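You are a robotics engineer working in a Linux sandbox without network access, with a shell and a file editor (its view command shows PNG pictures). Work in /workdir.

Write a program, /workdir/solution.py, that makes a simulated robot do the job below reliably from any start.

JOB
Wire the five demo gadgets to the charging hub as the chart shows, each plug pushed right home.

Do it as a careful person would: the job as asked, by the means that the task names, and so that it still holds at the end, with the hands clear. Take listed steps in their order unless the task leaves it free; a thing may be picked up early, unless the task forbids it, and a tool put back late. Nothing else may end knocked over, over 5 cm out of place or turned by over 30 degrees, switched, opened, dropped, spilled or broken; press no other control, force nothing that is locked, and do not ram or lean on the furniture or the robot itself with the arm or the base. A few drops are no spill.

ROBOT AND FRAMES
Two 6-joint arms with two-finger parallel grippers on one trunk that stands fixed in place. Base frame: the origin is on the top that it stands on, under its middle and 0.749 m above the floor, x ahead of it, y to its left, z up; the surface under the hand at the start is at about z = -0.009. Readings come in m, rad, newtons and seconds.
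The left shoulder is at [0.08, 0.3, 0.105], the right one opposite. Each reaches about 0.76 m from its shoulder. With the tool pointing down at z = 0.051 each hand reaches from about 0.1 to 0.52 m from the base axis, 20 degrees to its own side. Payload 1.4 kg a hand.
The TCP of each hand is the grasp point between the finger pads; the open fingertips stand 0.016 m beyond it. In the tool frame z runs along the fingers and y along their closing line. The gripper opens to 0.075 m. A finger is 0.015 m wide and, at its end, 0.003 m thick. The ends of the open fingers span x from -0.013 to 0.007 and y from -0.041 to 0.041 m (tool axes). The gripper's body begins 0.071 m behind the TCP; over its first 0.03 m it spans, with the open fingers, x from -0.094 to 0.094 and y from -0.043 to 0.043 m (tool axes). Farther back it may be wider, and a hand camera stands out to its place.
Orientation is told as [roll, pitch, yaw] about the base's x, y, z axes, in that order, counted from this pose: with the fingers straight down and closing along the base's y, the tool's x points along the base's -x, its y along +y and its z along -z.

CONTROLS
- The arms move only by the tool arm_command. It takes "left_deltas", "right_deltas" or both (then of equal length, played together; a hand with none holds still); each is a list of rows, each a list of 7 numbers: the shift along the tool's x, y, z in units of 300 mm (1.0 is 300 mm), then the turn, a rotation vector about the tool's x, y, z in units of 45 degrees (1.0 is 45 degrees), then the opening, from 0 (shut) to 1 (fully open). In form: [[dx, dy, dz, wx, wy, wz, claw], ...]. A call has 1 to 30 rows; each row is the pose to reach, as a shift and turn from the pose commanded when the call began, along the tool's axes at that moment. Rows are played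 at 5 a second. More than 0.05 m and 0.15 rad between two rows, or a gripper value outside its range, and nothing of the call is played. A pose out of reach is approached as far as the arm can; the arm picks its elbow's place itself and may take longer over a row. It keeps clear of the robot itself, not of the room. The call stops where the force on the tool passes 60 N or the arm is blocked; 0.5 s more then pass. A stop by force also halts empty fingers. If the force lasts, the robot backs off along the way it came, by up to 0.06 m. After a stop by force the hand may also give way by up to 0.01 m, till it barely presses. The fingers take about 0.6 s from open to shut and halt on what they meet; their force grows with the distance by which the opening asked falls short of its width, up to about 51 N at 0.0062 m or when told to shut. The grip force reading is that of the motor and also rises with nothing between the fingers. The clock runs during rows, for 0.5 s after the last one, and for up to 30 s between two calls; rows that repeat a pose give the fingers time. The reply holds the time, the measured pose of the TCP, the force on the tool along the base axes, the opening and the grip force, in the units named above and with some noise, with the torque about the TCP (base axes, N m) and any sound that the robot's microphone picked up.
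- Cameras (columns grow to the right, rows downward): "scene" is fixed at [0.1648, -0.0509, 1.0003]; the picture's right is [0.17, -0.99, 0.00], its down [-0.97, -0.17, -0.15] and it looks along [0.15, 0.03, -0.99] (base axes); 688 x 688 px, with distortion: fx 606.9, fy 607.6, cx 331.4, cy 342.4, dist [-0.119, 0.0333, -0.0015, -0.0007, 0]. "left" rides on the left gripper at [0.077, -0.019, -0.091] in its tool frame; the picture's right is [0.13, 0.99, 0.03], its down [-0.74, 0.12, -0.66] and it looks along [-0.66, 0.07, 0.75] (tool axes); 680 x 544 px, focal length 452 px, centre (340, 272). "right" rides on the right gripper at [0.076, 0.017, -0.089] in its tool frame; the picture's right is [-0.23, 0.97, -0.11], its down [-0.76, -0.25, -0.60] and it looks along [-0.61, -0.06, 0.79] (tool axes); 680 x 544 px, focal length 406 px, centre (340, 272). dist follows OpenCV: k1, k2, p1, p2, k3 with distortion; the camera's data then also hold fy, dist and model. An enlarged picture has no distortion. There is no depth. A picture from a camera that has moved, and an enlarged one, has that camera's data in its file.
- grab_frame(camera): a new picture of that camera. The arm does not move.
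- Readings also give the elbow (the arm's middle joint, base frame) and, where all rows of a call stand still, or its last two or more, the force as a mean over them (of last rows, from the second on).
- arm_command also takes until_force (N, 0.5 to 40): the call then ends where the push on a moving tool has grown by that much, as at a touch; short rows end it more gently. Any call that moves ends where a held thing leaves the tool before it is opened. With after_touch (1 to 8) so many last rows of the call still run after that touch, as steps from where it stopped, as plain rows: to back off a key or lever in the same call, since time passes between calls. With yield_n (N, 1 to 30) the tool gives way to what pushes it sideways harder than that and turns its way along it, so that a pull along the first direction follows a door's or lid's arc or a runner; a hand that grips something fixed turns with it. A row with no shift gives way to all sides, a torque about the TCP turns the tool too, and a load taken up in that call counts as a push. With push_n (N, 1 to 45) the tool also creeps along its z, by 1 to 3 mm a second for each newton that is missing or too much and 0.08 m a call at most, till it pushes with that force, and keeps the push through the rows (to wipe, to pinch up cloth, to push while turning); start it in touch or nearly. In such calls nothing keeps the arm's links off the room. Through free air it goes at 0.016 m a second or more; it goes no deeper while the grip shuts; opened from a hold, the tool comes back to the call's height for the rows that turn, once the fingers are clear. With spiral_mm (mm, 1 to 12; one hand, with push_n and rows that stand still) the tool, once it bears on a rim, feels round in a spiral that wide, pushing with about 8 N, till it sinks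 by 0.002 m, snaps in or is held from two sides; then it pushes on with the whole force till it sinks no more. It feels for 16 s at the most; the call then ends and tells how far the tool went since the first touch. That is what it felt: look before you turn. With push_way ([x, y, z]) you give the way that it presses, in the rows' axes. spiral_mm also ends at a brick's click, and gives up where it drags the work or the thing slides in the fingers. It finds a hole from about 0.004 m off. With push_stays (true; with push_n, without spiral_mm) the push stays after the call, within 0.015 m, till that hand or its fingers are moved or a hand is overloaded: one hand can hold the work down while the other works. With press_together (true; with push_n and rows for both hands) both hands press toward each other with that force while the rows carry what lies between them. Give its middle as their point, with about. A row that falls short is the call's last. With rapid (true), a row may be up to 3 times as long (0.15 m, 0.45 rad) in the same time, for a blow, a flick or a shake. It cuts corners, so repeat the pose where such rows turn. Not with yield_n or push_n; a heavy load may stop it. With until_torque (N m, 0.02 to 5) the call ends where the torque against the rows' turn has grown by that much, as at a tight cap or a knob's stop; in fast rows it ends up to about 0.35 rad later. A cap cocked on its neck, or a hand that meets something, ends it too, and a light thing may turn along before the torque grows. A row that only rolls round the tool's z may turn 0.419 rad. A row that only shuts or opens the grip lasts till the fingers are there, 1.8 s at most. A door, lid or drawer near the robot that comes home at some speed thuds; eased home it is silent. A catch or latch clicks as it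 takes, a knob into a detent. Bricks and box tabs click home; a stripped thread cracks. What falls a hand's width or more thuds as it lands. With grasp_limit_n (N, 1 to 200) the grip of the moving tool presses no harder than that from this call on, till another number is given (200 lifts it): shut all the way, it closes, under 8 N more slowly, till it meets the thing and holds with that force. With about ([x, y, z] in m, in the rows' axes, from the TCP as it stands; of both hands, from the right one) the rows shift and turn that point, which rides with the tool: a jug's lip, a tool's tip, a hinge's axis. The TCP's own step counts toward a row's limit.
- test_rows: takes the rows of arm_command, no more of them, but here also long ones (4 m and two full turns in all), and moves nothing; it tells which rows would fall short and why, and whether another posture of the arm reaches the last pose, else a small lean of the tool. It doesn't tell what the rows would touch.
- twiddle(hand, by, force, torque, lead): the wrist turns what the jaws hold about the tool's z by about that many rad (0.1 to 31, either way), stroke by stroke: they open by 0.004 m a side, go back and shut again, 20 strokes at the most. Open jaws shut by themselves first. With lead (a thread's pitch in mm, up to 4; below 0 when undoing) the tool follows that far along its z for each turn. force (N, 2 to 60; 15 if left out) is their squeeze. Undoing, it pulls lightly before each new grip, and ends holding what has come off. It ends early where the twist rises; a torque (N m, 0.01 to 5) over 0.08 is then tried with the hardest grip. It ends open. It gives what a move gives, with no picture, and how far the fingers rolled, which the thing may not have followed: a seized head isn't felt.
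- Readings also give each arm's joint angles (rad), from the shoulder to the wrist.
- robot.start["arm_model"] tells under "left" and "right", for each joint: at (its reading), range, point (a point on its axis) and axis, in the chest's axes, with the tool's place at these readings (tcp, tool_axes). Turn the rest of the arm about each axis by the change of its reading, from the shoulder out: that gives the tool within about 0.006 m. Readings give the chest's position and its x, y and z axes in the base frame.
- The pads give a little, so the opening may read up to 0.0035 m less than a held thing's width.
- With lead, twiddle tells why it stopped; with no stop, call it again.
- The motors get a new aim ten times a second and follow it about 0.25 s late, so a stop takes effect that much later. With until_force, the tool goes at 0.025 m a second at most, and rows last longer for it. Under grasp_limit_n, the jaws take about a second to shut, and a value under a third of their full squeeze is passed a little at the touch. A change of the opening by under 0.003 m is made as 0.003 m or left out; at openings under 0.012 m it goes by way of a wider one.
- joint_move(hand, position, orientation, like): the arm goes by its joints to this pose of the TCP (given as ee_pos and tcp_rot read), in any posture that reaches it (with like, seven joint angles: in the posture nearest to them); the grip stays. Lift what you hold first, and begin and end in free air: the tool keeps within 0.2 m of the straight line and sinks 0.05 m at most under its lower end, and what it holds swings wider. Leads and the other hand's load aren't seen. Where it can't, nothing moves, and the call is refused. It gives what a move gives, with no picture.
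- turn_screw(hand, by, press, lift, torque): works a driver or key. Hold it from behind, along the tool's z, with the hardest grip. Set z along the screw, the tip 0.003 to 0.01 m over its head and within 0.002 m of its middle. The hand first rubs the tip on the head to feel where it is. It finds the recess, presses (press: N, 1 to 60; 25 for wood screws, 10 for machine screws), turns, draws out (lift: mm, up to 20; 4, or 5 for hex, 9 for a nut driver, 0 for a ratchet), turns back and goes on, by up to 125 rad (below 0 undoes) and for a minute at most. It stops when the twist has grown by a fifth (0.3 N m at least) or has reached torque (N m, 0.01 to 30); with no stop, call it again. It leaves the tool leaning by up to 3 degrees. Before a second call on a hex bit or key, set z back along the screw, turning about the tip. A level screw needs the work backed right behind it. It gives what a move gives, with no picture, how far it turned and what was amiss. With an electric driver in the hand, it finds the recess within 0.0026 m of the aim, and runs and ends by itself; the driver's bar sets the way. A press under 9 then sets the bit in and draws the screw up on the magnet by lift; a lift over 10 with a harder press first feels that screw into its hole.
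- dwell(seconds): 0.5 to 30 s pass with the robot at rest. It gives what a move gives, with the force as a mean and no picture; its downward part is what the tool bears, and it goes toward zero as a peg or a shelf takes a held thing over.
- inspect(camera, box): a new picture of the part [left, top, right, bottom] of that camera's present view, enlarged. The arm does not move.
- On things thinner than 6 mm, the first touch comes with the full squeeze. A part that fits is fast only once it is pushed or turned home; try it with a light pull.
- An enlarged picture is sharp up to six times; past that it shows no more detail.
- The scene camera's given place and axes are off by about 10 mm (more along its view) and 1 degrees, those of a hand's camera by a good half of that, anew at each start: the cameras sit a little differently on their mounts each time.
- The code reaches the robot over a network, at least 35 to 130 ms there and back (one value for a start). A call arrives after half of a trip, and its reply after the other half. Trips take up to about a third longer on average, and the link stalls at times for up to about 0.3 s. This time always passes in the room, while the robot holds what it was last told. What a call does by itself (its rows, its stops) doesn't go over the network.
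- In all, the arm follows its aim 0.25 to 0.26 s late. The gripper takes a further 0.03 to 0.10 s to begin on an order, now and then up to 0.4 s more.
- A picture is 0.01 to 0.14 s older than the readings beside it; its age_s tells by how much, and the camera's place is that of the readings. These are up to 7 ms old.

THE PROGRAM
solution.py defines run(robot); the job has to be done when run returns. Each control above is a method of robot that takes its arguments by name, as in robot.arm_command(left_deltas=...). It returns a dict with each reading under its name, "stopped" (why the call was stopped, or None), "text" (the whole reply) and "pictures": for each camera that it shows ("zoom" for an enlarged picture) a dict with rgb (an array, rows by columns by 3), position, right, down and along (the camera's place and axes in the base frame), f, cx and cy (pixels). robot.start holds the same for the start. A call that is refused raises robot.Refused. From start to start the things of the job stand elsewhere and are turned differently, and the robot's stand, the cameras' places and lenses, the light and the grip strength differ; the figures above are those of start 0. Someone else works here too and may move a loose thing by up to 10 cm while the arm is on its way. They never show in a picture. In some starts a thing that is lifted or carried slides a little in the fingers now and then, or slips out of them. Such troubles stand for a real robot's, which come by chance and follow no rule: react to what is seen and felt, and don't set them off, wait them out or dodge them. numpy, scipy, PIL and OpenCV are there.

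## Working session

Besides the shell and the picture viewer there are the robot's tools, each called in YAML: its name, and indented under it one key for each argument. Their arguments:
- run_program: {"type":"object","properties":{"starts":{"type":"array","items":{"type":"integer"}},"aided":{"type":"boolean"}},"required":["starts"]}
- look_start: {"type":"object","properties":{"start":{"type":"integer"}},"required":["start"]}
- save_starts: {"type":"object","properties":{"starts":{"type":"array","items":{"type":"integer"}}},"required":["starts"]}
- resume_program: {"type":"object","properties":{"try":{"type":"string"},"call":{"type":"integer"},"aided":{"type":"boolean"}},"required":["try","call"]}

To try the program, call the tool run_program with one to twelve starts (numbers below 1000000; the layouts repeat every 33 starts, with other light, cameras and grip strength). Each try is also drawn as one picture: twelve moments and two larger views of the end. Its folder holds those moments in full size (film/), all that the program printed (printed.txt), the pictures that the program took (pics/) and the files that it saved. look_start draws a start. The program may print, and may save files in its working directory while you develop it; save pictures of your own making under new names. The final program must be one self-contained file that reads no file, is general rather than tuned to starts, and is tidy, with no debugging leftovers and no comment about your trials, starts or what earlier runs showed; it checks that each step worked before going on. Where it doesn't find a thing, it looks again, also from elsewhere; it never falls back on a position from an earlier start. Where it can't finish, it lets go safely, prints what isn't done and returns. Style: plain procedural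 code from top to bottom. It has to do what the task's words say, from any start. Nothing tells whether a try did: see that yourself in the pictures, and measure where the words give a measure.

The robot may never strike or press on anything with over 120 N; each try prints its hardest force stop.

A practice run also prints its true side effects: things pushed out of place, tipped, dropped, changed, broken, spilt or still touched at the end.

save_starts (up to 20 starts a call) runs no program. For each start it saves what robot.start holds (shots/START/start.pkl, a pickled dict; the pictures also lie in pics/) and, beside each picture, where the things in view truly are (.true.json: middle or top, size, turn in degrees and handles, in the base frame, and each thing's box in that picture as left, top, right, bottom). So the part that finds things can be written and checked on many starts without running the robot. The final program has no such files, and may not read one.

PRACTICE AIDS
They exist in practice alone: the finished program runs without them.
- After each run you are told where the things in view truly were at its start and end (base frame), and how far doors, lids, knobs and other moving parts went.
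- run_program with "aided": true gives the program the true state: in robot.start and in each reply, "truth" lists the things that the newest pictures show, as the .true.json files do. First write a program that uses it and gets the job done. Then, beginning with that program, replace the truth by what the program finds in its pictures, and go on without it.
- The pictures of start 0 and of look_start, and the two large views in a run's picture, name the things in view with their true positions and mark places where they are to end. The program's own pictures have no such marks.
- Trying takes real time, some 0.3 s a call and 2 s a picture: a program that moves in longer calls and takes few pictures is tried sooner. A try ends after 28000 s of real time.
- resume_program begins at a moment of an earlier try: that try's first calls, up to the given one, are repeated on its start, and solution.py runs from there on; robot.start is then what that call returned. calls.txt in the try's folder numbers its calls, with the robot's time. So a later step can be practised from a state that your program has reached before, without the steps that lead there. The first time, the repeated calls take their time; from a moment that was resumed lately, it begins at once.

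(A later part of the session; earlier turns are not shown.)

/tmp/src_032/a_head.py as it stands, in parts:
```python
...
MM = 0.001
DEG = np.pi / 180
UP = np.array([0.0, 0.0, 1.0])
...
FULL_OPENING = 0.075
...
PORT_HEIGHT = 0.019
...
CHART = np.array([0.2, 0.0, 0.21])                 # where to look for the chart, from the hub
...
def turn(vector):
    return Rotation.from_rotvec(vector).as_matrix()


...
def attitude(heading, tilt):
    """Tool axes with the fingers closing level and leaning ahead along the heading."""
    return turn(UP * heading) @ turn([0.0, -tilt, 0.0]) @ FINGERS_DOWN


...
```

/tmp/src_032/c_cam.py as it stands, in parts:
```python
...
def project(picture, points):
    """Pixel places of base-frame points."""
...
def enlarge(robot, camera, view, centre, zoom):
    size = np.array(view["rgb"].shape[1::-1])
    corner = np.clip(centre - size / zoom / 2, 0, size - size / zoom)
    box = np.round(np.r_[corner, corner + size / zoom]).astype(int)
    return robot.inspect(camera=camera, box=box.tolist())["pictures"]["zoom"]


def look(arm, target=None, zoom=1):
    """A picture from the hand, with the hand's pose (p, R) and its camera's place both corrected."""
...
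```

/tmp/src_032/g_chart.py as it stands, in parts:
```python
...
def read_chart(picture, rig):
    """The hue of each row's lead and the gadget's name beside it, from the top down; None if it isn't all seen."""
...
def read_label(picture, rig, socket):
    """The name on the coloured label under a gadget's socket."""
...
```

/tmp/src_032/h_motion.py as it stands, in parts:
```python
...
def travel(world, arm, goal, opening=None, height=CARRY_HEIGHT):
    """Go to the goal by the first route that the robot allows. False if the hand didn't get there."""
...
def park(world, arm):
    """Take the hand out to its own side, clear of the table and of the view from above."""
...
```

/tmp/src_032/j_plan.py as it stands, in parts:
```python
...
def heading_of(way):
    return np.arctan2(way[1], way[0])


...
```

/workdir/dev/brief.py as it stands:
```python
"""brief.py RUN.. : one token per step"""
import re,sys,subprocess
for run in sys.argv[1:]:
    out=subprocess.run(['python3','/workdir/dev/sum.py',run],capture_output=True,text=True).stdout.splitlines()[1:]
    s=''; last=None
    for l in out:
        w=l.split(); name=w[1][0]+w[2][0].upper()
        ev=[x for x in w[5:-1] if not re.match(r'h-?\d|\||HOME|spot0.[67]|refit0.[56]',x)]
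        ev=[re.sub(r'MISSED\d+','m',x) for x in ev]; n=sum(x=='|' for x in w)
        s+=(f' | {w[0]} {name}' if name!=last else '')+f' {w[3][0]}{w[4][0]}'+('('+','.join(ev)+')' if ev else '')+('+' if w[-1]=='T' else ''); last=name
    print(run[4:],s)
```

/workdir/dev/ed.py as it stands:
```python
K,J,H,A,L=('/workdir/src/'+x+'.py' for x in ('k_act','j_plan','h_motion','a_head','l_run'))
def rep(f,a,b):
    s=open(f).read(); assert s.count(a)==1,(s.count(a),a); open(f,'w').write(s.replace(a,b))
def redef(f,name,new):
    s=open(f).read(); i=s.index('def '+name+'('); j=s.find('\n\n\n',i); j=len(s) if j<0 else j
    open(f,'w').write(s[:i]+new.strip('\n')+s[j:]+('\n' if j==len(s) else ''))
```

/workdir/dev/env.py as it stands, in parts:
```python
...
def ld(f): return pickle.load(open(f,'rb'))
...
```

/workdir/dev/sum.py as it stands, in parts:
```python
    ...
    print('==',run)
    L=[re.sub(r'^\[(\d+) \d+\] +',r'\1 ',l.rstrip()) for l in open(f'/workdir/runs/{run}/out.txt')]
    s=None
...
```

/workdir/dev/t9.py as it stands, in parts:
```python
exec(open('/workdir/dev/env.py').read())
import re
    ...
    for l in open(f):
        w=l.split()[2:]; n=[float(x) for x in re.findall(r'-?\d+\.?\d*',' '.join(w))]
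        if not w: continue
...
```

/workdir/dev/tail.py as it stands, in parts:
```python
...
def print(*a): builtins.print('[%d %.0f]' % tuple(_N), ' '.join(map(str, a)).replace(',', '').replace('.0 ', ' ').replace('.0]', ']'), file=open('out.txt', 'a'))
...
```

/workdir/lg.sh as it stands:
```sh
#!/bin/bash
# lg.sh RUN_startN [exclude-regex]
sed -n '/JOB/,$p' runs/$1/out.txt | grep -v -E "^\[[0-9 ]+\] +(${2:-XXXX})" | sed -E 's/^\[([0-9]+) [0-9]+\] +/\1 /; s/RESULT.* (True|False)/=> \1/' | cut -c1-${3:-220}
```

run_program:
  starts: [5,7,27,29,31,4,6,8]
  aided: true

```text
start 5: the program ran to its end; ended at 70 s after 60 calls; force stops 0; side effects: none; picture: runs/032_start5/film.png
truly, at the start (base frame, m): yellow lead middle [0.268, -0.056, 0.004]; yellow large plug middle [0.216, 0.082, 0.004], turned 27.0 degrees; yellow round plug middle [0.31, -0.218, 0.003], turned -170.0 degrees; red lead middle [0.162, -0.19, 0.001]; red large plug middle [0.138, -0.037, 0.002], turned -16.0 degrees; red small plug middle [0.255, -0.312, 0.004], turned -125.0 degrees; green lead middle [0.271, -0.129, 0.001]; green large plug middle [0.18, 0.009, 0.002], turned 46.0 degrees; green round plug middle [0.311, -0.294, 0.003], turned -173.0 degrees; blue lead middle [0.245, -0.13, 0.004]; blue large plug middle [0.21, 0.019, 0.002], turned 29.0 degrees; blue small plug middle [0.164, -0.251, 0.002], turned 114.0 degrees; purple lead middle [0.251, -0.084, 0.002]; purple large plug middle [0.305, 0.058, 0.004], turned -56.0 degrees; purple small plug middle [0.226, -0.251, 0.002], turned 173.0 degrees; wiring chart middle [0.541, -0.195, 0.207], turned -92.0 degrees
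truly, at the end (base frame, m): yellow lead middle [0.268, -0.056, 0.004]; yellow large plug middle [0.216, 0.082, 0.004], turned 27.0 degrees; yellow round plug middle [0.31, -0.218, 0.003], turned -170.0 degrees; red lead middle [0.162, -0.19, 0.001]; red large plug middle [0.138, -0.037, 0.002], turned -16.0 degrees; red small plug middle [0.255, -0.312, 0.004], turned -125.0 degrees; green lead middle [0.271, -0.129, 0.001]; green large plug middle [0.18, 0.009, 0.002], turned 46.0 degrees; green round plug middle [0.311, -0.294, 0.003], turned -173.0 degrees; blue lead middle [0.245, -0.13, 0.004]; blue large plug middle [0.21, 0.019, 0.002], turned 29.0 degrees; blue small plug middle [0.164, -0.251, 0.002], turned 114.0 degrees; purple lead middle [0.251, -0.084, 0.002]; purple large plug middle [0.305, 0.058, 0.004], turned -56.0 degrees; purple small plug middle [0.226, -0.251, 0.002], turned 173.0 degrees; front cover middle [0.205, -0.51, 0.007], turned -114.0 degrees

start 7: the program ran to its end; ended at 1605 s after 1552 calls; force stops 0; side effects: none; picture: runs/032_start7/film.png
truly, at the start (base frame, m): yellow lead middle [0.388, 0.108, -0.002]; yellow large plug middle [0.385, 0.248, -0.002], turned 62.0 degrees; yellow round plug middle [0.383, -0.055, 0.0], turned -164.0 degrees; red lead middle [0.168, -0.024, -0.004]; red large plug middle [0.131, 0.141, -0.002], turned 18.0 degrees; red small plug middle [0.233, -0.178, -0.002], turned -155.0 degrees; green lead middle [0.4, -0.062, -0.003]; green large plug middle [0.352, 0.102, -0.002], turned 16.0 degrees; green round plug middle [0.449, -0.229, 0.0], turned -164.0 degrees; blue lead middle [0.316, 0.024, -0.004]; blue large plug middle [0.27, 0.17, -0.002],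 turned 46.0 degrees; blue small plug middle [0.289, -0.14, -0.002], turned 171.0 degrees; purple lead middle [0.328, 0.005, -0.003]; purple large plug middle [0.225, 0.101, -0.002], turned 91.0 degrees; purple small plug middle [0.336, -0.155, -0.002], turned 163.0 degrees; camera module middle [0.483, -0.424, 0.009], turned -82.0 degrees
truly, at the end (base frame, m): yellow lead middle [0.321, 0.077, 0.025]; yellow large plug middle [0.379, 0.076, 0.013], turned -82.0 degrees; yellow round plug middle [0.434, 0.104, 0.061], turned -81.0 degrees; red lead middle [0.328, 0.131, 0.023]; red large plug middle [0.385, 0.035, 0.013], turned -82.0 degrees; red small plug middle [0.421, 0.207, 0.06], turned -81.0 degrees; green lead middle [0.349, -0.092, 0.022]; green large plug middle [0.391, -0.008, 0.013], turned -80.0 degrees; green round plug middle [0.464, -0.102, 0.061], turned -81.0 degrees; blue lead middle [0.364, -0.043, 0.019]; blue large plug middle [0.397, -0.049, 0.013], turned -83.0 degrees; blue small plug middle [0.451, 0.001, 0.06], turned -80.0 degrees; purple lead middle [0.264, 0.029, 0.002]; purple large plug middle [0.346, -0.096, 0.002], turned -113.0 degrees; purple small plug middle [0.261, 0.183, 0.0], turned -176.0 degrees; front cover middle [0.364, -0.456, 0.004], turned -84.0 degrees

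start 27: the program ran to its end; ended at 1347 s after 1193 calls; force stops 0; side effects: none; picture: runs/032_start27/film.png
truly, at the start (base frame, m): yellow lead middle [0.293, -0.038, -0.003]; yellow large plug middle [0.281, 0.132, -0.003], turned 4.0 degrees; yellow round plug middle [0.3, -0.21, -0.001], turned 179.0 degrees; red lead middle [0.103, -0.017, -0.004]; red large plug middle [0.076, 0.15, -0.003], turned 2.0 degrees; red small plug middle [0.149, -0.178, -0.002], turned -178.0 degrees; green lead middle [0.184, 0.014, -0.004]; green large plug middle [0.147, 0.177, -0.003], turned 15.0 degrees; green round plug middle [0.182, -0.156, -0.001], turned 173.0 degrees; blue lead middle [0.285, -0.118, -0.004]; blue large plug middle [0.301, 0.052, -0.003], turned -2.0 degrees; blue small plug middle [0.269, -0.287, -0.002], turned 177.0 degrees; purple lead middle [0.253, 0.148, -0.004]; purple large plug middle [0.279, 0.313, -0.003], turned -18.0 degrees; purple small plug middle [0.257, -0.014, -0.002], turned 166.0 degrees; wiring chart middle [0.549, 0.078, 0.207], turned -92.0 degrees
truly, at the end (base frame, m): yellow lead middle [0.291, 0.077, 0.04]; yellow large plug middle [0.298, 0.098, 0.012], turned -91.0 degrees; yellow round plug middle [0.361, 0.118, 0.059], turned -90.0 degrees; red lead middle [0.14, 0.06, -0.004]; red small plug middle [0.291, 0.017, -0.002], turned -137.0 degrees; green lead middle [0.243, -0.035, 0.021]; green large plug middle [0.297, 0.016, 0.012], turned -91.0 degrees; green round plug middle [0.357, -0.089, 0.059], turned -91.0 degrees; blue lead middle [0.243, -0.025, 0.031]; blue large plug middle [0.296, -0.025, 0.012], turned -91.0 degrees; blue small plug middle [0.356, 0.015,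 0.06], turned -90.0 degrees; purple lead middle [0.247, -0.151, 0.017]; purple large plug middle [0.296, -0.067, 0.012], turned -91.0 degrees; purple small plug middle [0.352, -0.194, 0.059], turned -89.0 degrees; chassis middle [0.195, -0.551, 0.004], turned -86.0 degrees; front cover middle [0.198, -0.419, 0.003], turned -70.0 degrees

start 29: the program ran to its end; ended at 732 s after 603 calls; force stops 0; side effects: none; picture: runs/032_start29/film.png
truly, at the start (base frame, m): yellow lead middle [0.331, 0.069, 0.0]; yellow large plug middle [0.32, 0.229, 0.001], turned 35.0 degrees; yellow round plug middle [0.303, -0.098, 0.002], turned 161.0 degrees; red lead middle [0.159, -0.137, -0.001]; red large plug middle [0.099, 0.018, 0.001], turned -3.0 degrees; red small plug middle [0.242, -0.286, 0.001], turned -158.0 degrees; green lead middle [0.336, -0.081, -0.001]; green large plug middle [0.331, 0.09, 0.002], turned 0.0 degrees; green round plug middle [0.342, -0.255, 0.002], turned -179.0 degrees; blue lead middle [0.233, -0.051, -0.001]; blue large plug middle [0.177, 0.108, 0.001], turned 30.0 degrees; blue small plug middle [0.282, -0.209, 0.001], turned -160.0 degrees; purple lead middle [0.232, 0.098, 0.0]; purple large plug middle [0.202, 0.262, 0.001], turned 14.0 degrees; purple small plug middle [0.177, -0.044, 0.001], turned 120.0 degrees; front cover middle [0.309, -0.468, 0.006], turned -112.0 degrees
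truly, at the end (base frame, m): yellow lead middle [0.322, 0.032, 0.018]; yellow large plug middle [0.358, 0.059, 0.016], turned -88.0 degrees; yellow round plug middle [0.418, 0.079, 0.063], turned -88.0 degrees; red lead middle [0.308, 0.113, 0.042]; red large plug middle [0.36, 0.017, 0.016], turned -89.0 degrees; red small plug middle [0.416, 0.183, 0.063], turned -88.0 degrees; green lead middle [0.312, -0.078, 0.02]; green large plug middle [0.36, -0.026, 0.016], turned -89.0 degrees; green round plug middle [0.423, -0.129, 0.063], turned -88.0 degrees; blue lead middle [0.317, -0.081, 0.029]; blue large plug middle [0.361, -0.069, 0.016], turned -90.0 degrees; blue small plug middle [0.421, -0.025, 0.063], turned -87.0 degrees; purple lead middle [0.311, -0.186, 0.027]; purple large plug middle [0.362, -0.111, 0.016], turned -89.0 degrees; purple small plug middle [0.426, -0.233, 0.062], turned -88.0 degrees; chassis middle [0.27, -0.562, 0.007], turned -129.0 degrees

start 31: the program ran to its end; ended at 665 s after 574 calls; force stops 0; side effects: none; picture: runs/032_start31/film.png
truly, at the start (base frame, m): yellow lead middle [0.312, 0.208, -0.006]; yellow large plug middle [0.275, 0.372, -0.004], turned 3.0 degrees; yellow round plug middle [0.316, 0.037, -0.002], turned 168.0 degrees; red lead middle [0.172, 0.044, -0.006]; red large plug middle [0.194, 0.207, -0.004], turned -14.0 degrees; red small plug middle [0.233, -0.093, -0.004], turned -126.0 degrees; green lead middle [0.355, 0.089, -0.005]; green large plug middle [0.38, 0.251, -0.004], turned -1.0 degrees; green round plug middle [0.321, -0.077, -0.002], turned 167.0 degrees; blue lead middle [0.284, -0.073, -0.006]; blue large plug middle [0.301, 0.086, -0.004],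 turned -28.0 degrees; blue small plug middle [0.36, -0.214, -0.004], turned -139.0 degrees; purple lead middle [0.212, 0.15, -0.006]; purple large plug middle [0.202, 0.319, -0.004], turned 6.0 degrees; purple small plug middle [0.214, -0.018, -0.004], turned -169.0 degrees; camera module middle [0.388, -0.364, 0.007], turned -92.0 degrees
truly, at the end (base frame, m): yellow lead middle [0.343, 0.121, 0.014]; yellow large plug middle [0.379, 0.147, 0.011], turned -93.0 degrees; yellow round plug middle [0.439, 0.164, 0.059], turned -93.0 degrees; red lead middle [0.333, 0.204, 0.031]; red large plug middle [0.378, 0.105, 0.011], turned -93.0 degrees; red small plug middle [0.445, 0.268, 0.058], turned -92.0 degrees; green lead middle [0.331, -0.009, 0.015]; green large plug middle [0.376, 0.062, 0.011], turned -92.0 degrees; green round plug middle [0.429, -0.045, 0.06], turned 90.0 degrees; blue lead middle [0.338, 0.006, 0.017]; blue large plug middle [0.374, 0.02, 0.011], turned -93.0 degrees; blue small plug middle [0.436, 0.059, 0.058], turned -91.0 degrees; purple lead middle [0.317, -0.099, 0.02]; purple large plug middle [0.372, -0.022, 0.011], turned -93.0 degrees; purple small plug middle [0.427, -0.148, 0.058], turned -92.0 degrees; chassis middle [0.251, -0.483, 0.003], turned -80.0 degrees

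start 4: the program ran to its end; ended at 843 s after 737 calls; force stops 0; side effects: none; picture: runs/032_start4/film.png
truly, at the start (base frame, m): yellow lead middle [0.37, 0.097, -0.003]; yellow large plug middle [0.392, 0.266, -0.001], turned -7.0 degrees; yellow round plug middle [0.349, -0.075, 0.001], turned 172.0 degrees; red lead middle [0.241, -0.108, -0.003]; red large plug middle [0.264, 0.032, -0.001], turned 48.0 degrees; red small plug middle [0.127, -0.23, -0.001], turned 128.0 degrees; green lead middle [0.314, -0.003, 0.001]; green large plug middle [0.337, 0.139, 0.0], turned 29.0 degrees; green round plug middle [0.297, -0.159, 0.001], turned -149.0 degrees; blue lead middle [0.284, -0.078, -0.002]; blue large plug middle [0.366, 0.071, 0.002], turned -36.0 degrees; blue small plug middle [0.201, -0.227, -0.001], turned 150.0 degrees; purple lead middle [0.158, 0.104, -0.003]; purple large plug middle [0.275, 0.204, -0.001], turned -66.0 degrees; purple small plug middle [0.176, -0.024, -0.001], turned -133.0 degrees; camera module middle [0.318, -0.426, 0.01], turned -101.0 degrees
truly, at the end (base frame, m): yellow lead middle [0.34, 0.07, 0.017]; yellow large plug middle [0.388, 0.077, 0.013], turned -102.0 degrees; yellow round plug middle [0.449, 0.087, 0.062], turned -101.0 degrees; red lead middle [0.355, 0.146, 0.027]; red large plug middle [0.38, 0.037, 0.014], turned -102.0 degrees; red small plug middle [0.47, 0.189, 0.061], turned -100.0 degrees; green lead middle [0.316, -0.049, 0.018]; green large plug middle [0.372, -0.004, 0.013], turned -100.0 degrees; green round plug middle [0.409, -0.117, 0.062], turned -101.0 degrees; blue lead middle [0.337, -0.064, 0.024]; blue large plug middle [0.364, -0.044, 0.013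], turned -100.0 degrees; blue small plug middle [0.429, -0.015, 0.061], turned -100.0 degrees; purple lead middle [0.294, -0.135, 0.02]; purple large plug middle [0.356, -0.082, 0.013], turned -105.0 degrees; purple small plug middle [0.389, -0.219, 0.06], turned -101.0 degrees; chassis middle [0.162, -0.518, 0.006], turned -93.0 degrees

start 6: the program ran to its end; ended at 789 s after 635 calls; force stops 0; side effects: none; picture: runs/032_start6/film.png
truly, at the start (base frame, m): yellow lead middle [0.25, 0.138, -0.002]; yellow large plug middle [0.334, 0.272, 0.0], turned -57.0 degrees; yellow round plug middle [0.265, -0.019, 0.001], turned -151.0 degrees; red lead middle [0.177, 0.053, 0.001]; red large plug middle [0.219, 0.194, 0.0], turned 19.0 degrees; red small plug middle [0.088, -0.079, 0.0], turned 179.0 degrees; green lead middle [0.349, -0.068, -0.001]; green large plug middle [0.294, 0.078, 0.0], turned 48.0 degrees; green round plug middle [0.328, -0.234, 0.001], turned 167.0 degrees; blue lead middle [0.355, 0.051, -0.002]; blue large plug middle [0.42, 0.206, 0.0], turned -6.0 degrees; blue small plug middle [0.317, -0.106, 0.0], turned -172.0 degrees; purple lead middle [0.194, -0.016, -0.001]; purple large plug middle [0.267, 0.12, 0.0], turned -60.0 degrees; purple small plug middle [0.215, -0.175, 0.0], turned -165.0 degrees; camera module middle [0.325, -0.418, 0.01], turned -100.0 degrees
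truly, at the end (base frame, m): yellow lead middle [0.333, 0.083, 0.037]; yellow large plug middle [0.385, 0.088, 0.015], turned -102.0 degrees; yellow round plug middle [0.45, 0.097, 0.062], turned -100.0 degrees; red lead middle [0.362, 0.161, 0.021]; red large plug middle [0.378, 0.047, 0.014], turned -100.0 degrees; red small plug middle [0.466, 0.2, 0.061], turned -100.0 degrees; green lead middle [0.313, -0.047, 0.015]; green large plug middle [0.371, 0.006, 0.014], turned -100.0 degrees; green round plug middle [0.413, -0.108, 0.061], turned -99.0 degrees; blue lead middle [0.312, -0.011, 0.028]; blue large plug middle [0.364, -0.034, 0.015], turned -101.0 degrees; blue small plug middle [0.429, -0.005, 0.062], turned -100.0 degrees; purple lead middle [0.292, -0.147, 0.023]; purple large plug middle [0.356, -0.076, 0.015], turned -100.0 degrees; purple small plug middle [0.392, -0.209, 0.061], turned -99.0 degrees; chassis middle [0.181, -0.507, 0.006], turned -82.0 degrees

start 8: the program ran to its end; ended at 578 s after 501 calls; force stops 0; side effects: none; picture: runs/032_start8/film.png
truly, at the start (base frame, m): yellow lead middle [0.245, 0.031, -0.002]; yellow large plug middle [0.261, 0.194, -0.004], turned -11.0 degrees; yellow round plug middle [0.304, -0.109, -0.002], turned -134.0 degrees; red lead middle [0.133, -0.065, -0.006]; red large plug middle [0.079, 0.094, -0.004], turned 6.0 degrees; red small plug middle [0.232, -0.2, -0.004], turned -136.0 degrees; green lead middle [0.367, -0.117, -0.006]; green large plug middle [0.338, 0.046, -0.004], turned 25.0 degrees; green round plug middle [0.433, -0.27, -0.003], turned -147.0 degrees; blue lead middle [0.27, -0.12, -0.006]; blue large plug middle [0.215, 0.039, -0.003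], turned 21.0 degrees; blue small plug middle [0.323, -0.281, -0.004], turned -152.0 degrees; purple lead middle [0.165, 0.018, -0.006]; purple large plug middle [0.212, 0.163, -0.004], turned -19.0 degrees; purple small plug middle [0.232, -0.089, -0.004], turned -103.0 degrees; front cover middle [0.41, -0.451, 0.002], turned -67.0 degrees
truly, at the end (base frame, m): yellow lead middle [0.317, 0.047, 0.024]; yellow large plug middle [0.348, 0.081, 0.011], turned -76.0 degrees; yellow round plug middle [0.404, 0.116, 0.057], turned -76.0 degrees; red lead middle [0.287, 0.126, 0.03]; red large plug middle [0.358, 0.041, 0.011], turned -77.0 degrees; red small plug middle [0.376, 0.216, 0.058], turned -75.0 degrees; green lead middle [0.335, -0.078, 0.015]; green large plug middle [0.368, 0.0, 0.011], turned -75.0 degrees; green round plug middle [0.454, -0.086, 0.057], turned -75.0 degrees; blue lead middle [0.351, -0.068, 0.014]; blue large plug middle [0.378, -0.04, 0.011], turned -77.0 degrees; blue small plug middle [0.425, 0.014, 0.057], turned -74.0 degrees; purple lead middle [0.355, -0.172, 0.023]; purple large plug middle [0.388, -0.081, 0.011], turned -75.0 degrees; purple small plug middle [0.475, -0.188, 0.058], turned -74.0 degrees; chassis middle [0.402, -0.555, 0.003], turned -52.0 degrees
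```

```bash
cd /workdir; cat runs/032_start5/printed.txt; cut -c1-200 runs/032_start5/out.txt | head -30; python3 dev/brief.py 032_start{7,27,29,31,4,6,8} | cut -c1-900
```

```text
[9 8] rig [332.6 -70.9 -4] -0.3 41.1
[15 15] tips [[2.5 -15.9 22.1] [2.5 27.6 22.2]] 0.9774 [-1.8 -5.4 -6]
[18 19]   lean [1.5 1.5 -3.4] [1.5 1.5 -3.4]
[18 19] ports left [-7.9 -7.9 9.2] 0.82
[21 22]   lean [3 0.5 -1.5] [2.6 1 -2.2]
[22 22]   gadget round [0.5 0.91] -2.8 [2.2 1.3] True
[23 22]   gadget small [1 0.54] 8.7 [-0 0.5] True
[24 22]   gadget small [1 0.41] 1.6 [3.6 1] True
[32 35] tips [[2.5 -21.1 12.8] [2.5 25.4 13.7]] 0.9133 [-6.6 -2.8 9.6]
[35 39]   lean [5.2 -1.8 0.3] [5.2 -1.8 0.3]
[35 39] ports right [5.3 -18 -2.4] 0.98
[38 42]   lean [5.3 -2.4 1.1] [5.1 -2.1 1.4]
[39 42]   gadget round [0.3 0.91] -12.5 [2.8 -3.9] True
[40 42]   gadget small [1 0.27] -6.1 [1.5 -3.9] True
[41 42]   gadget small [1 0.43] -6 [4.5 -5] True
[48 52] chart by hand left False
[53 59] chart by hand right False
[58 66] chart by hand left True
[60 70] chart hues [  47.    2.  135. -137.  -93.]
[60 70] names [  47.    2.  135. -137.  -88.] [1 2 -1 0 -2] [ 0.92 -0.1   0.38  0.89  0.79] 0.15
[60 70] Nothing is wired: could not find the chart's gadgets.
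start7  | 76 yL dl | 108 gL sl | 138 yL pl+ | 177 gR sr | 209 yR pl+ | 251 gL pr+ | 301 pS dl sl(spot0.59/0.52) | 375 pL tl tr | 430 pS sr sl(gap-66.0) | 481 bL sl pr+ | 564 bS tr sr pl+ | 672 gR pr+ | 736 pS pr | 749 pL sr(gap-68.8) sr(gap-74.5) sl(gap105.6) sr(gap-73.3) | 887 rL pr+ | 930 rS pl(gap10.2)+ | 984 pL sr(gap-66.7,STOPPED) sr(gap-66.6) tr sr(gap-66.4) pr sr(gap-66.5) dr | 1206 pS tr | 1239 pL sl(gap-69.5) | 1271 pS pr(gap4.2,poor) pr(refit0.07) pr(gap0.0,poor,poor,nosock,poor,poor) pr(refit0.08) pr(refit0.46,gap0.0,poor,nosock)
start27  | 52 yL sl | 81 yR sl | 113 bL tr tr tl pr+ | 239 yL pr+ | 284 yR tr pl(refit0.46)+ | 375 pS sl pr(nospot) pr+ | 455 pL pr(STOPPED,gap0.0) pr+ | 516 gL sr pr+ | 593 gR tl tl sl pl+ | 743 bS pr(poor)+ | 795 rS tr(STOPPED) | 822 rL tl(STOPPED,STOPPED) tr dl(TIGHT,TIGHT) | 933 rS sl sr | 1002 rL tl NN NN NN NN | 1128 rS NN NN NN NN
start29  | 46 gL pr+ | 87 yL sl pr+ | 158 yR pl(noclose)+ | 203 pS sl pr(STOPPED,STOPPED)+ | 290 pL pr+ | 346 bS dr | 373 gR pr(noclose)+ | 412 bL pr+ | 452 bS tr pr+ | 518 rL pr(nosock,nosock)+ | 564 rS pl+
start31  | 53 gL sl(gap0.0) pl+ | 124 bS sr | 155 gR pl+ | 196 yR tl | 221 bL pr+ | 260 bS pr+ | 297 yL pl+ | 333 yR pl+ | 375 pS sl pr+ | 444 pL pr(nosock,nosock)+ | 494 rL pr+ | 536 rS pl+
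start4  | 57 bL pr(gap0.0)+ | 106 yR sl | 140 pS sl pr+ | 209 pL pr+ | 248 bS pl+ | 290 yL pl+ | 330 yR pl+ | 372 gL pr+ | 419 gR pr(pop)+ | 470 pS sl sr(gap0.0) sl pr(m)+ | 647 rL pr(nosock,nosock)+ | 700 rS pl+
start6  | 59 bL sl(STOPPED) dl pr+ | 173 gR sr | 202 gL pr+ | 242 bS pl+ | 284 gR sr pr(noclose)+ | 360 rL pr+ | 401 rS pl+ | 442 pS sr pr+ | 517 pL pr+ | 555 yL pl+ | 594 yR pl+
start8  | 55 gL sl | 89 gR sr | 121 gL pr+ | 159 gR pr+ | 196 yL pr+ | 235 yR pl+ | 272 bL pr+ | 309 bS pr+ | 347 pS pr+ | 381 pL pr(nosock,nosock)+ | 423 rL pr(nosock)+ | 465 rS pl+
```

```bash
cd /workdir && sed -n '1,16p;28,150p' src/i_survey.py; cat src/g_chart.py
```

```text
# ---------------------------------------------------------------- taking stock

def calibrate_hand(world, arm):
    """Find where the fingertips really are in the hand camera's view."""
    pictures = []
    for x, y in ((0.19, 0.14), (0.19, 0.08), (0.22, 0.18), (0.16, 0.12), (0.15, 0.06), (0.2, 0.22)):
        travel(world, arm, (np.array([x, y * arm["side"], 0.11]), attitude(-90 * DEG * arm["side"], 5 * DEG)), 0.04)
        pictures.append(look(arm, place_of(arm, FINGER_HEEL), 1.8))
        dump("fingers", pictures[-1])  # DEV
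        shift = fingertip_offset(pictures[-2:], arm["gap"]) if len(pictures) > 1 else None
        if shift is not None:
            arm["camera shift"] = shift
            return True
    return False


def face_rig(world, arm, place, tilt):
    """Go to about this place in the rig's frame, looking into the sockets."""
    rig = world["rig"]
    for aside in np.arange(0, 0.2, 0.01) * arm["side"]:
        pose = chain((rig["origin"], rig["axes"]), (np.add(place, [0, aside, 0]), attitude(-aside / 0.25, tilt)))
        if joint_margin(arm, *pose) > 0.15:
            break
    travel(world, arm, pose, 0.04)


def inspect_gadget(arm, rig, expected):
    """Place and kind of the socket near the expected place, and the name under it; None if there is none."""
    picture = look(arm, expected - 0.012 * UP, 2.8)
    found = {kind: find_socket(picture, rig, kind, 1, expected, 0.016) for kind in ("small", "round")}
    kind = max(found, key=lambda kind: found[kind][1])
    socket = on_face(rig, picture["position"], found[kind][0], expected)
    name = read_label(picture, rig, socket)
    print("  gadget", kind, [round(float(found[k][1]), 2) for k in found], mm((found[kind][0] - expected) @ rig["axes"][:, 0]), mm((socket - expected) @ rig["axes"])[1:], name is not None)  # DEV
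    dump("gadget", (picture, rig, expected))  # DEV
    if found[kind][1] < 0.65 or name is None:
        return None
    scale = np.linalg.norm(socket - picture["position"]) / np.linalg.norm(found[kind][0] - picture["position"])
    return {"socket": socket, "kind": kind, "scale": scale, "name": name}


def survey(world, arm, attempt):
    """Find the hub as this arm reckons places, and the three gadgets on its side."""
    rig, side = world["rig"], int(arm["side"])
    face_rig(world, arm, [-0.085 + 0.01 * attempt, (0.04 + 0.02 * attempt) * side, 0.105], 33 * DEG)
    port, score = find_ports(take_lean(arm, rig), rig)
    print("ports", arm["name"], mm((port - UP * PORT_HEIGHT - rig["origin"]) @ rig["axes"]), round(score, 2))  # DEV
    if score < 0.5:
        return False
    face_rig(world, arm, [-0.07, (GADGET_SOCKET[1] - 0.015 * attempt) * side, 0.125], 48 * DEG)
    take_lean(arm, rig)
    for miscount in (0, 1, -1):
        origin = port + rig["axes"] @ [0, miscount * rig["pitch"], -PORT_HEIGHT]
        for k in (side, 2 * side, 0):
            gadget = inspect_gadget(arm, rig, origin + rig["axes"] @ (GADGET_SOCKET * [1, k, 1]))
            if gadget is None:
                break
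            world["gadgets"][k] = dict(gadget, socket=(gadget["socket"] - origin) @ rig["axes"])
        else:
            arm["origin"] = origin
            return True
    return False


def find_chart(world):
    """Read the chart from above or, where that view cuts it off, with a hand's camera."""
    rig, view = world["rig"], world["view"]
    middle = rig["origin"] + rig["axes"] @ CHART
    for zoom in (1.4, 1.05):
        chart = read_chart(enlarge(world["robot"], "scene", view, project(view, middle), zoom), rig)
        if world.get("nochart"): print("scene chart", chart is not None); chart = None  # DEV
        if chart:
            return chart
    for aside, tilt in ((0, 60), (-0.06, 55), (0.03, 65)):
        for arm in world["arms"]:
            p = np.array([0.25, 0.16 * arm["side"], 0.3])
            heading = np.arctan2(middle[1] + aside - p[1], middle[0] - p[0])
            travel(world, arm, (p, attitude(heading, tilt * DEG)), FULL_OPENING)
            chart = read_chart(look(arm), rig)
            print("chart by hand", arm["name"], chart is not None)  # DEV
            park(world, arm)
            if chart:
                return chart
    return None


def list_jobs(world, names):
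    """One job for each plug: its lead, the kind of plug and its socket in the rig's frame."""
    gadgets = list(world["gadgets"].values())
    likeness = names @ np.array([gadget["name"] for gadget in gadgets]).T
    rows, chosen = optimize.linear_sum_assignment(-likeness)
    print("names", np.round(world["hues"]), [list(world["gadgets"])[k] for k in chosen], np.round(likeness[rows, chosen], 2), round(np.sort(likeness.ravel())[-6], 2))  # DEV
    if np.sort(likeness[rows, chosen])[1] < 0.5:
        return []
    jobs = []
    for row, k in zip(rows, chosen):
        port = np.array([0, (2 - row) * world["rig"]["pitch"], PORT_HEIGHT])
        for end, kind, socket in (("hub", "large", port), ("gadget", gadgets[k]["kind"], gadgets[k]["socket"])):
            jobs.append({"name": f"the {end} end of lead {row + 1}", "lead": row, "kind": kind,
                         "socket": socket, "plug": None, "done": False, "turns": 0, "misses": []})
    return jobs


def take_stock(world):
    """Find the hub, the gadgets and what the chart asks for. Returns what could not be found, if anything."""
    for arm in world["arms"]:
        move(arm, np.array([0.25, arm["p"][1], 0.17]), attitude(0, 15 * DEG))
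        park(world, arm)
    for pixel_size in (0.7 * MM, 0.5 * MM):
        tiles = take_tiles(world["robot"], "scene", world["view"], TABLE_MAP[60:480:10, 150:-150:10], pixel_size)
        rig = find_hub(tiles)
        if rig:
            break
    else:
        return "the hub"
    world["rig"] = rig
    print("rig", mm(rig["origin"]), dg(rig["heading"]), mm(rig["pitch"], 2))  # DEV
    note_scale(world, "large", rig["pitch"] / PORT_PITCH, 0.008)
    for arm in world["arms"]:
        if not calibrate_hand(world, arm):
            return f"the {arm['name']} hand's fingertips"
        if not any(survey(world, arm, attempt) for attempt in range(4)):
            return "the sockets"
        park(world, arm)
    for gadget in world["gadgets"].values():
        note_scale(world, gadget["kind"], gadget["scale"], 0.025)
    chart = find_chart(world)
    if chart is None:
        return "the chart"
    print("chart hues", np.round(chart[0]))  # DEV
    world["hues"] = lead_hues(tiles, rig, chart[0])
    world["shift"] = np.mean([arm["origin"] for arm in world["arms"]], 0) - rig["origin"]
    rig["origin"] = rig["origin"] + world["shift"]
    world["table"] = rig["origin"][2]
    world["jobs"] = list_jobs(world, chart[1])
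    return None if world["jobs"] else "the chart's gadgets"
# ---------------------------------------------------------------- chart and labels

def word_shape(ink):
    """The lettering in a picture of ink strengths, stretched to a fixed size; None if there is none."""
    ink = cv2.normalize(cv2.GaussianBlur(ink, (0, 0), 0.8), None, 0, 255, cv2.NORM_MINMAX).astype(np.uint8)
    labels = cv2.connectedComponents(cv2.threshold(ink, 0, 1, cv2.THRESH_OTSU)[1])[1]
    rim = np.r_[0, labels[0], labels[-1], labels[:, 0], labels[:, -1]]
    rows, columns = np.nonzero(~np.isin(labels, rim) & (np.bincount(labels.ravel())[labels] > 30))
    if len(rows) < 100:
        return None
    word = ink[rows.min():rows.max() + 1, columns.min():columns.max() + 1].astype(np.float32)
    word = cv2.GaussianBlur(cv2.resize(word, (160, 20), interpolation=cv2.INTER_AREA), (0, 0), 1.5)
    return unit((word - word.mean()).ravel())


def read_chart(picture, rig):
    """The hue of each row's lead and the gadget's name beside it, from the top down; None if it isn't all seen."""
    hue, saturation = hue_and_saturation(cv2.GaussianBlur(picture["rgb"], (0, 0), 1))
    count, labels, stats, _ = cv2.connectedComponentsWithStats((saturation > 0.3).astype(np.uint8))
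    eye, bars = (picture["position"] - rig["origin"]) @ rig["axes"], []
    for label in 1 + np.flatnonzero(stats[1:, cv2.CC_STAT_AREA] > 300):
        pixels = np.argwhere(labels == label)[:, ::-1]
        middle = pixels.mean(0)
        _, spread, (way, _) = np.linalg.svd(pixels - middle, full_matrices=False)
        ends = middle + np.outer(np.percentile((pixels - middle) @ way, [0.3, 99.7]), way)
        sight = rays(picture, ends) @ rig["axes"]
        hits = eye + sight * (CHART[0] - eye[0]) / np.maximum(sight[:, :1], 0.01)
        if spread[0] > 12 * spread[1] and np.ptp(hits[:, 1]) > 0.12:
            shade = np.angle(np.exp(1j * DEG * hue[labels == label]).mean()) / DEG
            bars.append((-hits[:, 2].mean(), shade, ends[np.argsort(-hits[:, 1])]))
    if len(bars) < 5:
        return None
    _, hues, ends = zip(*sorted(bars, key=lambda bar: bar[0])[:5])
    drawn = np.array([[x, 80.0 * row] for row in range(5) for x in (0.0, 400.0)])
    warp = cv2.findHomography(drawn, np.vstack(ends))[0]
    if warp is None or np.abs(cv2.perspectiveTransform(drawn[None], warp) - np.vstack(ends)).max() > 5:
        return None
    names = []
    for row in range(5):
        place = np.dstack(np.meshgrid(np.arange(408.0, 790), np.arange(-42.0, 32) + 80 * row))
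        paper = sample(picture["rgb"].mean(2, dtype=np.float32), cv2.perspectiveTransform(place, warp))
        ink = 1 - (paper + 1) / (cv2.morphologyEx(paper, cv2.MORPH_CLOSE, np.ones((21, 21))) + 1)
        names.append(word_shape(ink) if paper[:, :330].min() > 0 else None)
        picture.setdefault("dbg", []).append(paper)  # DEV
    return None if any(name is None for name in names) else (hues, np.array(names))


def read_label(picture, rig, socket):
    """The name on the coloured label under a gadget's socket."""
    step = 0.25 * MM
    face = grid(socket + rig["axes"] @ LABEL, -UP, np.arange(-0.012, 0.012, step),
                -rig["axes"][:, 1], np.arange(-0.05, 0.05, step))
    _, saturation = hue_and_saturation(picture["rgb"])
    pixels = project(picture, face)
    count, labels, stats, _ = cv2.connectedComponentsWithStats((sample(saturation, pixels) > 0.35).astype(np.uint8))
    if count < 2 or stats[1:, cv2.CC_STAT_WIDTH].max() * step < 0.06:
        return None
    corners = cv2.convexHull(cv2.findNonZero((labels == 1 + stats[1:, cv2.CC_STAT_WIDTH].argmax()).astype(np.uint8)))
    inside = cv2.erode(cv2.fillConvexPoly(np.zeros(labels.shape, np.uint8), corners, 1), np.ones((7, 7))) > 0
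    paleness = sample(picture["rgb"].min(2).astype(np.float32), pixels)
    picture["dbg"] = paleness * inside  # DEV
    return word_shape(np.where(inside, paleness, np.percentile(paleness[inside], 30))) if inside.any() else None
```

```bash
cd /workdir && ls runs/032_start5/pics | tail -14 | tr '\n' ' '; python3 - <<'E'
import glob,cv2,numpy as np
fs=sorted(glob.glob('runs/032_start5/pics/*.png'))[-5:]
ims=[cv2.resize(cv2.imread(f),(500,400),interpolation=cv2.INTER_AREA) for f in fs]; ims+=[ims[0]*0]
cv2.imwrite('/tmp/v.png',np.vstack([np.hstack(ims[:3]),np.hstack(ims[3:])]))
E
grep -h -E "by hand|names" runs/03[12]*/out.txt runs/029*/out.txt | sed -E 's/names \[[^]]*\]/names/' | cut -c1-90
```

```text
046_zoom.json 046_zoom.png 047_zoom.json 047_zoom.png 051_zoom.json 051_zoom.png 052_zoom.json 052_zoom.png 055_left.json 055_left.png 061_right.json 061_right.png 067_left.json 067_left.png [43 48] names [1 2 -1 0 -2] [-0.07  0.98  0.86  0.96  0.96] 0.24
[44 51] names [1 2 -1 0 -2] [0.98 0.98 0.92 0.98 0.11] 0.22
[43 46] names [1 2 -1 0 -2] [0.91 0.98 0.92 0.98 0.96] 0.28
[44 49] names [1 2 -1 0 -2] [0.93 0.95 0.86 0.97 0.98] 0.24
[43 47] names [1 2 -1 0 -2] [0.95 0.98 0.91 0.97 0.96] 0.26
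[44 48] names [1 2 -1 0 -2] [0.95 0.98 0.96 0.98 0.95] 0.27
[43 48] names [1 2 -1 0 -2] [0.94 0.99 0.89 0.96 0.97] 0.25
[44 48] names [1 2 -1 0 -2] [0.96 0.98 0.94 0.98 0.94] 0.24
[48 52] chart by hand left True
[50 56] names [1 2 -1 0 -2] [-0.16  0.95  0.89  0.93  0.83] 0.2
[66 62] names [1 2 -1 0 -2] [0.93 0.98 0.91 0.98 0.98] 0.23
[44 47] names [1 2 -1 0 -2] [0.95 0.97 0.96 0.98 0.97] 0.26
[43 48] names [1 2 -1 0 -2] [0.94 0.99 0.89 0.95 0.96] 0.25
[44 47] names [1 2 -1 0 -2] [0.95 0.98 0.95 0.98 0.93] 0.24
[53 52] names [1 2 -1 0 -2] [0.97 0.99 0.94 0.98 0.98] 0.23
[48 52] chart by hand left False
[53 59] chart by hand right False
[58 66] chart by hand left True
[60 70] names [1 2 -1 0 -2] [ 0.92 -0.1   0.38  0.89  0.79] 0.15
[54 58] names [1 2 -1 0 -2] [0.95 0.99 0.91 0.98 0.97] 0.24
[66 62] names [1 2 -1 0 -2] [0.94 0.98 0.93 0.98 0.96] 0.25
[44 48] names [1 2 -1 0 -2] [0.9  0.97 0.86 0.97 0.98] 0.25
[31 46] names [1 2 -1 0 -2] [-0.09  0.97  0.87  0.97  0.97] 0.22
[35 48] chart by hand left True
[36 52] names [1 2 -1 0 -2] [0.97 0.79 0.87 0.96 0.89] 0.25
[32 45] names [1 2 -1 0 -2] [0.96 0.97 0.86 0.97 0.91] 0.22
[32 45] names [1 2 -1 0 -2] [0.92 0.94 0.88 0.97 0.98] 0.23
[31 46] names [1 2 -1 0 -2] [0.95 0.97 0.94 0.97 0.97] 0.25
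[32 45] names [1 2 -1 0 -2] [0.96 0.99 0.94 0.98 0.96] 0.23
[35 49] chart by hand left True
[36 53] names [1 2 -1 0 -2] [-0.11  0.95  0.85  0.91  0.78] 0.2
```

View /tmp/v.png

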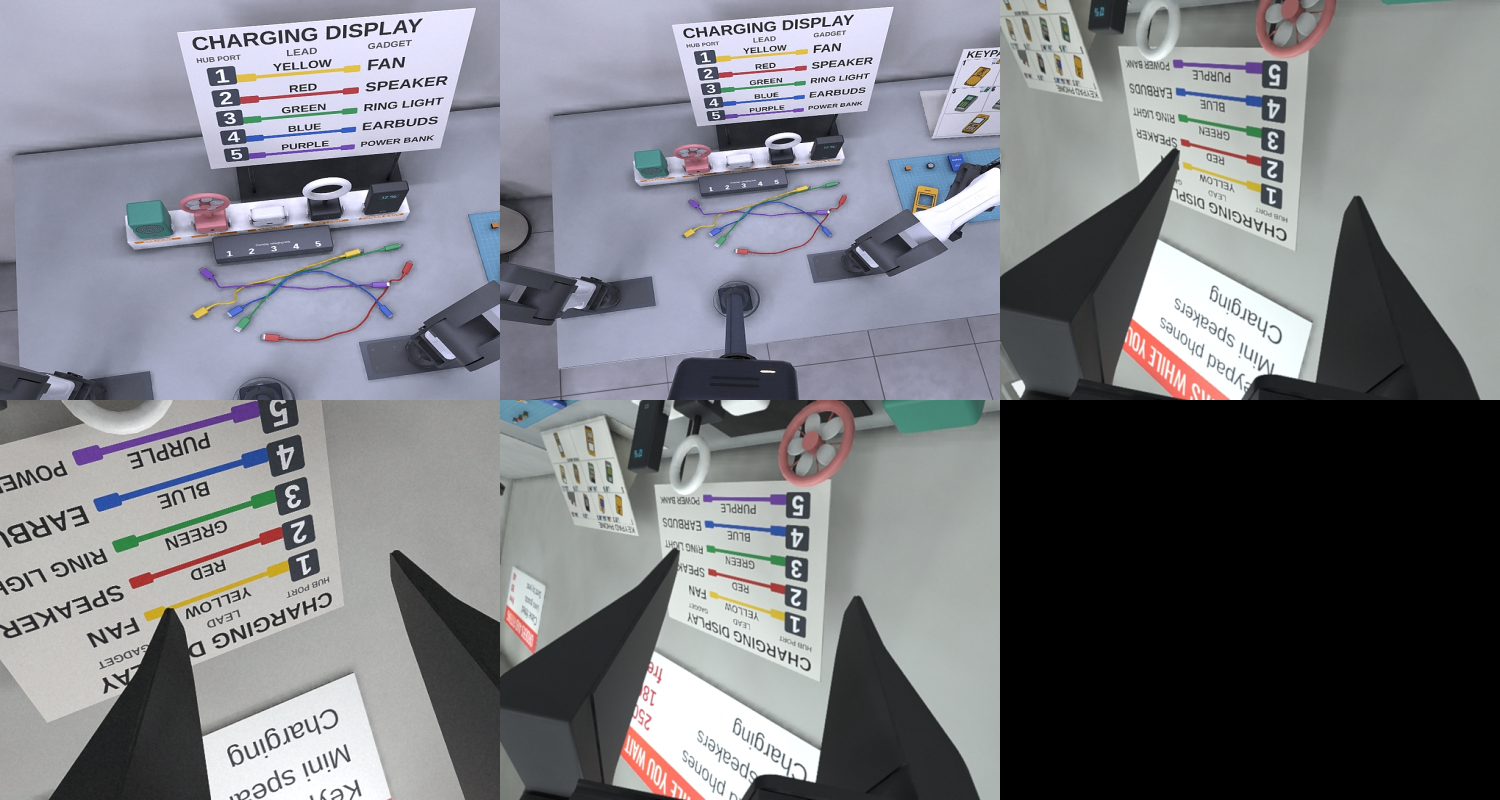

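```bash
cd /workdir && cat > /tmp/e3.py <<'E'
exec(open('/workdir/dev/ed.py').read())
G,I='/workdir/src/g_chart.py','/workdir/src/i_survey.py'
rep(G,'''    word = ink[rows.min():rows.max() + 1, columns.min():columns.max() + 1].astype(np.float32)
''','''    lines = np.cumsum(np.diff(rows, prepend=rows[0]) > 1)
    rows, columns = (each[lines == np.bincount(lines).argmax()] for each in (rows, columns))
    word = ink[rows.min():rows.max() + 1, columns.min():columns.max() + 1].astype(np.float32)
''')
rep(G,'def read_chart(picture, rig):','def read_chart(picture, rig, palest):')
rep(G,'(saturation > 0.3).astype','(saturation > palest).astype')
redef(I,'find_chart','''
def chart_pictures(world):
    """One picture of the chart after another: from above, then from the hands."""
    rig, view = world["rig"], world["view"]
    middle = rig["origin"] + rig["axes"] @ CHART
    for zoom in (1.4, 1.05):
        yield enlarge(world["robot"], "scene", view, project(view, middle), zoom)
    for x, aside, tilt in ((0.25, -0.04, 68), (0.22, -0.08, 60), (0.2, 0, 75), (0.2, -0.04, 52)):
        for arm in world["arms"]:
            p = np.array([x, 0.16 * arm["side"], 0.3])
            travel(world, arm, (p, attitude(heading_of(middle + [0, aside, 0] - p), tilt * DEG)), FULL_OPENING)
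            picture = look(arm)
            print("chart by hand", arm["name"])  # DEV
            park(world, arm)
            yield picture


def find_chart(world):
    """The hue of each row's lead, and the gadget whose label bears the name beside it; None if it can't be read."""
    gadgets, likeness = list(world["gadgets"].values()), -1
    for picture in chart_pictures(world):
        for chart in filter(None, (read_chart(picture, world["rig"], palest) for palest in (0.3, 0.4, 0.5, 0.22))):
            likeness = np.maximum(likeness, chart[1] @ np.array([gadget["name"] for gadget in gadgets]).T)
            rows, chosen = optimize.linear_sum_assignment(-likeness)
            print("names", np.round(chart[0]), [list(world["gadgets"])[k] for k in chosen], np.round(likeness[rows, chosen], 2), round(np.sort(likeness.ravel())[-6], 2))  # DEV
            if np.sort(likeness[rows, chosen])[1] > 0.55:
                return chart[0], [gadgets[k] for k in chosen]
    return None
''')
redef(I,'list_jobs','''
def list_jobs(rig, gadgets):
    """One job for each plug: its lead, the kind of plug and its socket in the rig's frame."""
    jobs = []
    for row, gadget in enumerate(gadgets):
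        port = np.array([0, (2 - row) * rig["pitch"], PORT_HEIGHT])
        for end, kind, socket in (("hub", "large", port), ("gadget", gadget["kind"], gadget["socket"])):
            jobs.append({"name": f"the {end} end of lead {row + 1}", "lead": row, "kind": kind,
                         "socket": socket, "plug": None, "done": False, "turns": 0, "misses": []})
    return jobs
''')
rep(I,'''    world["jobs"] = list_jobs(world, chart[1])
    return None if world["jobs"] else "the chart's gadgets"''','''    world["jobs"] = list_jobs(rig, chart[1])
    return None''')
rep(I,'''    print("chart hues", np.round(chart[0]))  # DEV
''','')
E
python3 /tmp/e3.py; cat > dev/t10.py <<'E'
exec(open('/workdir/dev/env.py').read())
import json,re
def load(f):
    j=json.load(open(f[:-3]+'json')); d={k:(np.array(v) if isinstance(v,list) else v) for k,v in j.items()}; d['rgb']=cv2.imread(f)[...,::-1].copy(); return d
for run in sys.argv[1:]:
    n=[float(x) for x in re.findall(r'-?\d+\.?\d*',[l for l in open(f'/workdir/runs/{run}/out.txt') if ' rig ' in l][0])]
    rig={'origin':np.array(n[2:5])*MM,'axes':turn(UP*n[5]*DEG)}
    names=[]
    for f in sorted(glob.glob(f'/workdir/runs/{run}/*_gadget.pkl'))[:5]:
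        pic,r,e=ld(f); names.append(read_label(pic,r,e))
    pics=[load(f) for f in sorted(glob.glob(f'/workdir/runs/{run}/pics/0*.png'))]
    for p in [p for p in pics[3:] if (p['position'][2]>0.7 and p['f']<1.45*pics[[q['position'][2]>0.7 for q in pics].index(True)]['f']) or 0.35<p['position'][2]<0.7][:5]:
        s=''
        for pal in (0.3,0.4,0.5,0.22):
            c=read_chart(p,rig,pal); s+=' | '+('-' if c is None else ' '.join('%.0f'%(10*x) for x in (c[1]@np.array(names).T)[range(5),[0,1,3,2,4]]))
        print(run,round(p['position'][2],1),s)
E
python3 dev/t10.py 032_start5 032_start27 032_start8 032_start29 031_start0 031_start11 2>&1 | tail -30
```

```text
032_start5 1.0  | - | - | - | -
032_start5 1.0  | - | - | - | -
032_start27 1.3  | 9 10 10 10 10 | 9 10 9 10 10 | - | 9 10 10 10 10
032_start8 1.0  | 9 10 9 10 10 | 9 10 8 10 10 | - | 9 10 9 10 10
032_start29 1.0  | 10 10 9 9 10 | 10 10 9 9 10 | - | 10 10 9 10 9
031_start0 1.0  | -1 10 9 10 10 | - | - | -1 10 9 9 10
031_start11 1.0  | 10 10 9 1 1 | 10 10 9 1 1 | - | 10 10 9 1 1
```

```bash
cd /workdir && ls runs/032_start7/ | grep table | sed 's/_table.pkl//' | tr '\n' ' '; echo; ./lg.sh 032_start7 'lower|ORDER|lean|refit|lay' 170 | awk '($1>=300 && $1<=480) || ($1>=736 && $1<=790)' | grep -v '=>'
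```

```text
0070 0104 0137 0175 0208 0250 0295 0329 0373 0395 0425 0439 0477 0513 0562 0591 0624 0671 0735 0745 0782 0817 0852 0886 0929 0982 1016 1050 1083 1119 1131 1165 1200 1235 1270 1321 1355 1425 1458 1545 
301 JOB purple small turn 0 ([337 -150] -110 12.5 1.65) truth ([333 -155 -2] -110 90) ('drag' 'left' 2.03 [31 -0 177] ([319 227] -9.0))
304 spot [1 17 -3] [0 -12 -1] 0.81 0.65
337 JOB purple small turn 1 ([354 -54] -116 12.6 1.62) truth ([348 -58 -2] -115 90) ('shift' 'left' 2.49 [0 0 0] ([248 222] 89.0))
340 spot [26 0 -2] [-20 -1 -1] 0.59 0.52
375 JOB purple large turn 0 ([395 45] 72 15.5 1.67) truth ([385 38 3] 81 85) ('tug' 'left' 2.88 [0 -20 0] ([163 2] -67.0))
378 cord at -15 0.8
387 cord gap 0.0
397 JOB purple large turn 1 ([395 44] 70 14.5 1.67) truth ([385 37 3] 81 86) ('tug' 'right' 3.31 [0 0 0] ([164 -123] -56.0))
400 cord at -9 0.76
409 cord gap 1.9
430 JOB purple small turn 2 ([261 -126] 40 12.5 1.62) truth ([228 55 1] -141 91) ('shift' 'right' 1.3 [0 -20 0] ([260 -79] 29.0))
433 spot [-4 6 8] [116 4 -8] 0.76 0.9
446 JOB purple small turn 3 ([261 -126] 40 12.4 1.62) truth ([228 55 1] -141 91) ('shift' 'left' 1.66 [0 0 0] ([265 -76] 29.0))
449 spot [-18 -8 4] [-51 11 6] 0.88 0.91
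459 gap odd 7.4 -66.0
736 JOB purple small turn 4 ([286 -71] 57 11.9 1.59) truth ([217 63 0] -116 97) ('plug in' 'right' 0 [0 -43 0] None)
739 spot [-10 9 16] [107 2 -3] 0.66 0.87
749 JOB purple large turn 2 ([286 -71] 57 11.9 1.59) truth ([278 -79 2] 58 90) ('shift' 'right' 1.23 [0 -20 0] ([307 -21] 49.0))
752 spot [3 10 2] [-69 -3 -0] 0.89 0.8
762 gap odd 7.4 -68.8
784 JOB purple large turn 3 ([287 -20] 82 11.1 1.56) truth ([279 -27 2] 83 90) ('shift' 'right' 1.16 [0 -20 0] ([307 -21] 49.0))
787 spot [9 12 3] [-74 -3 0] 0.88 0.83
```

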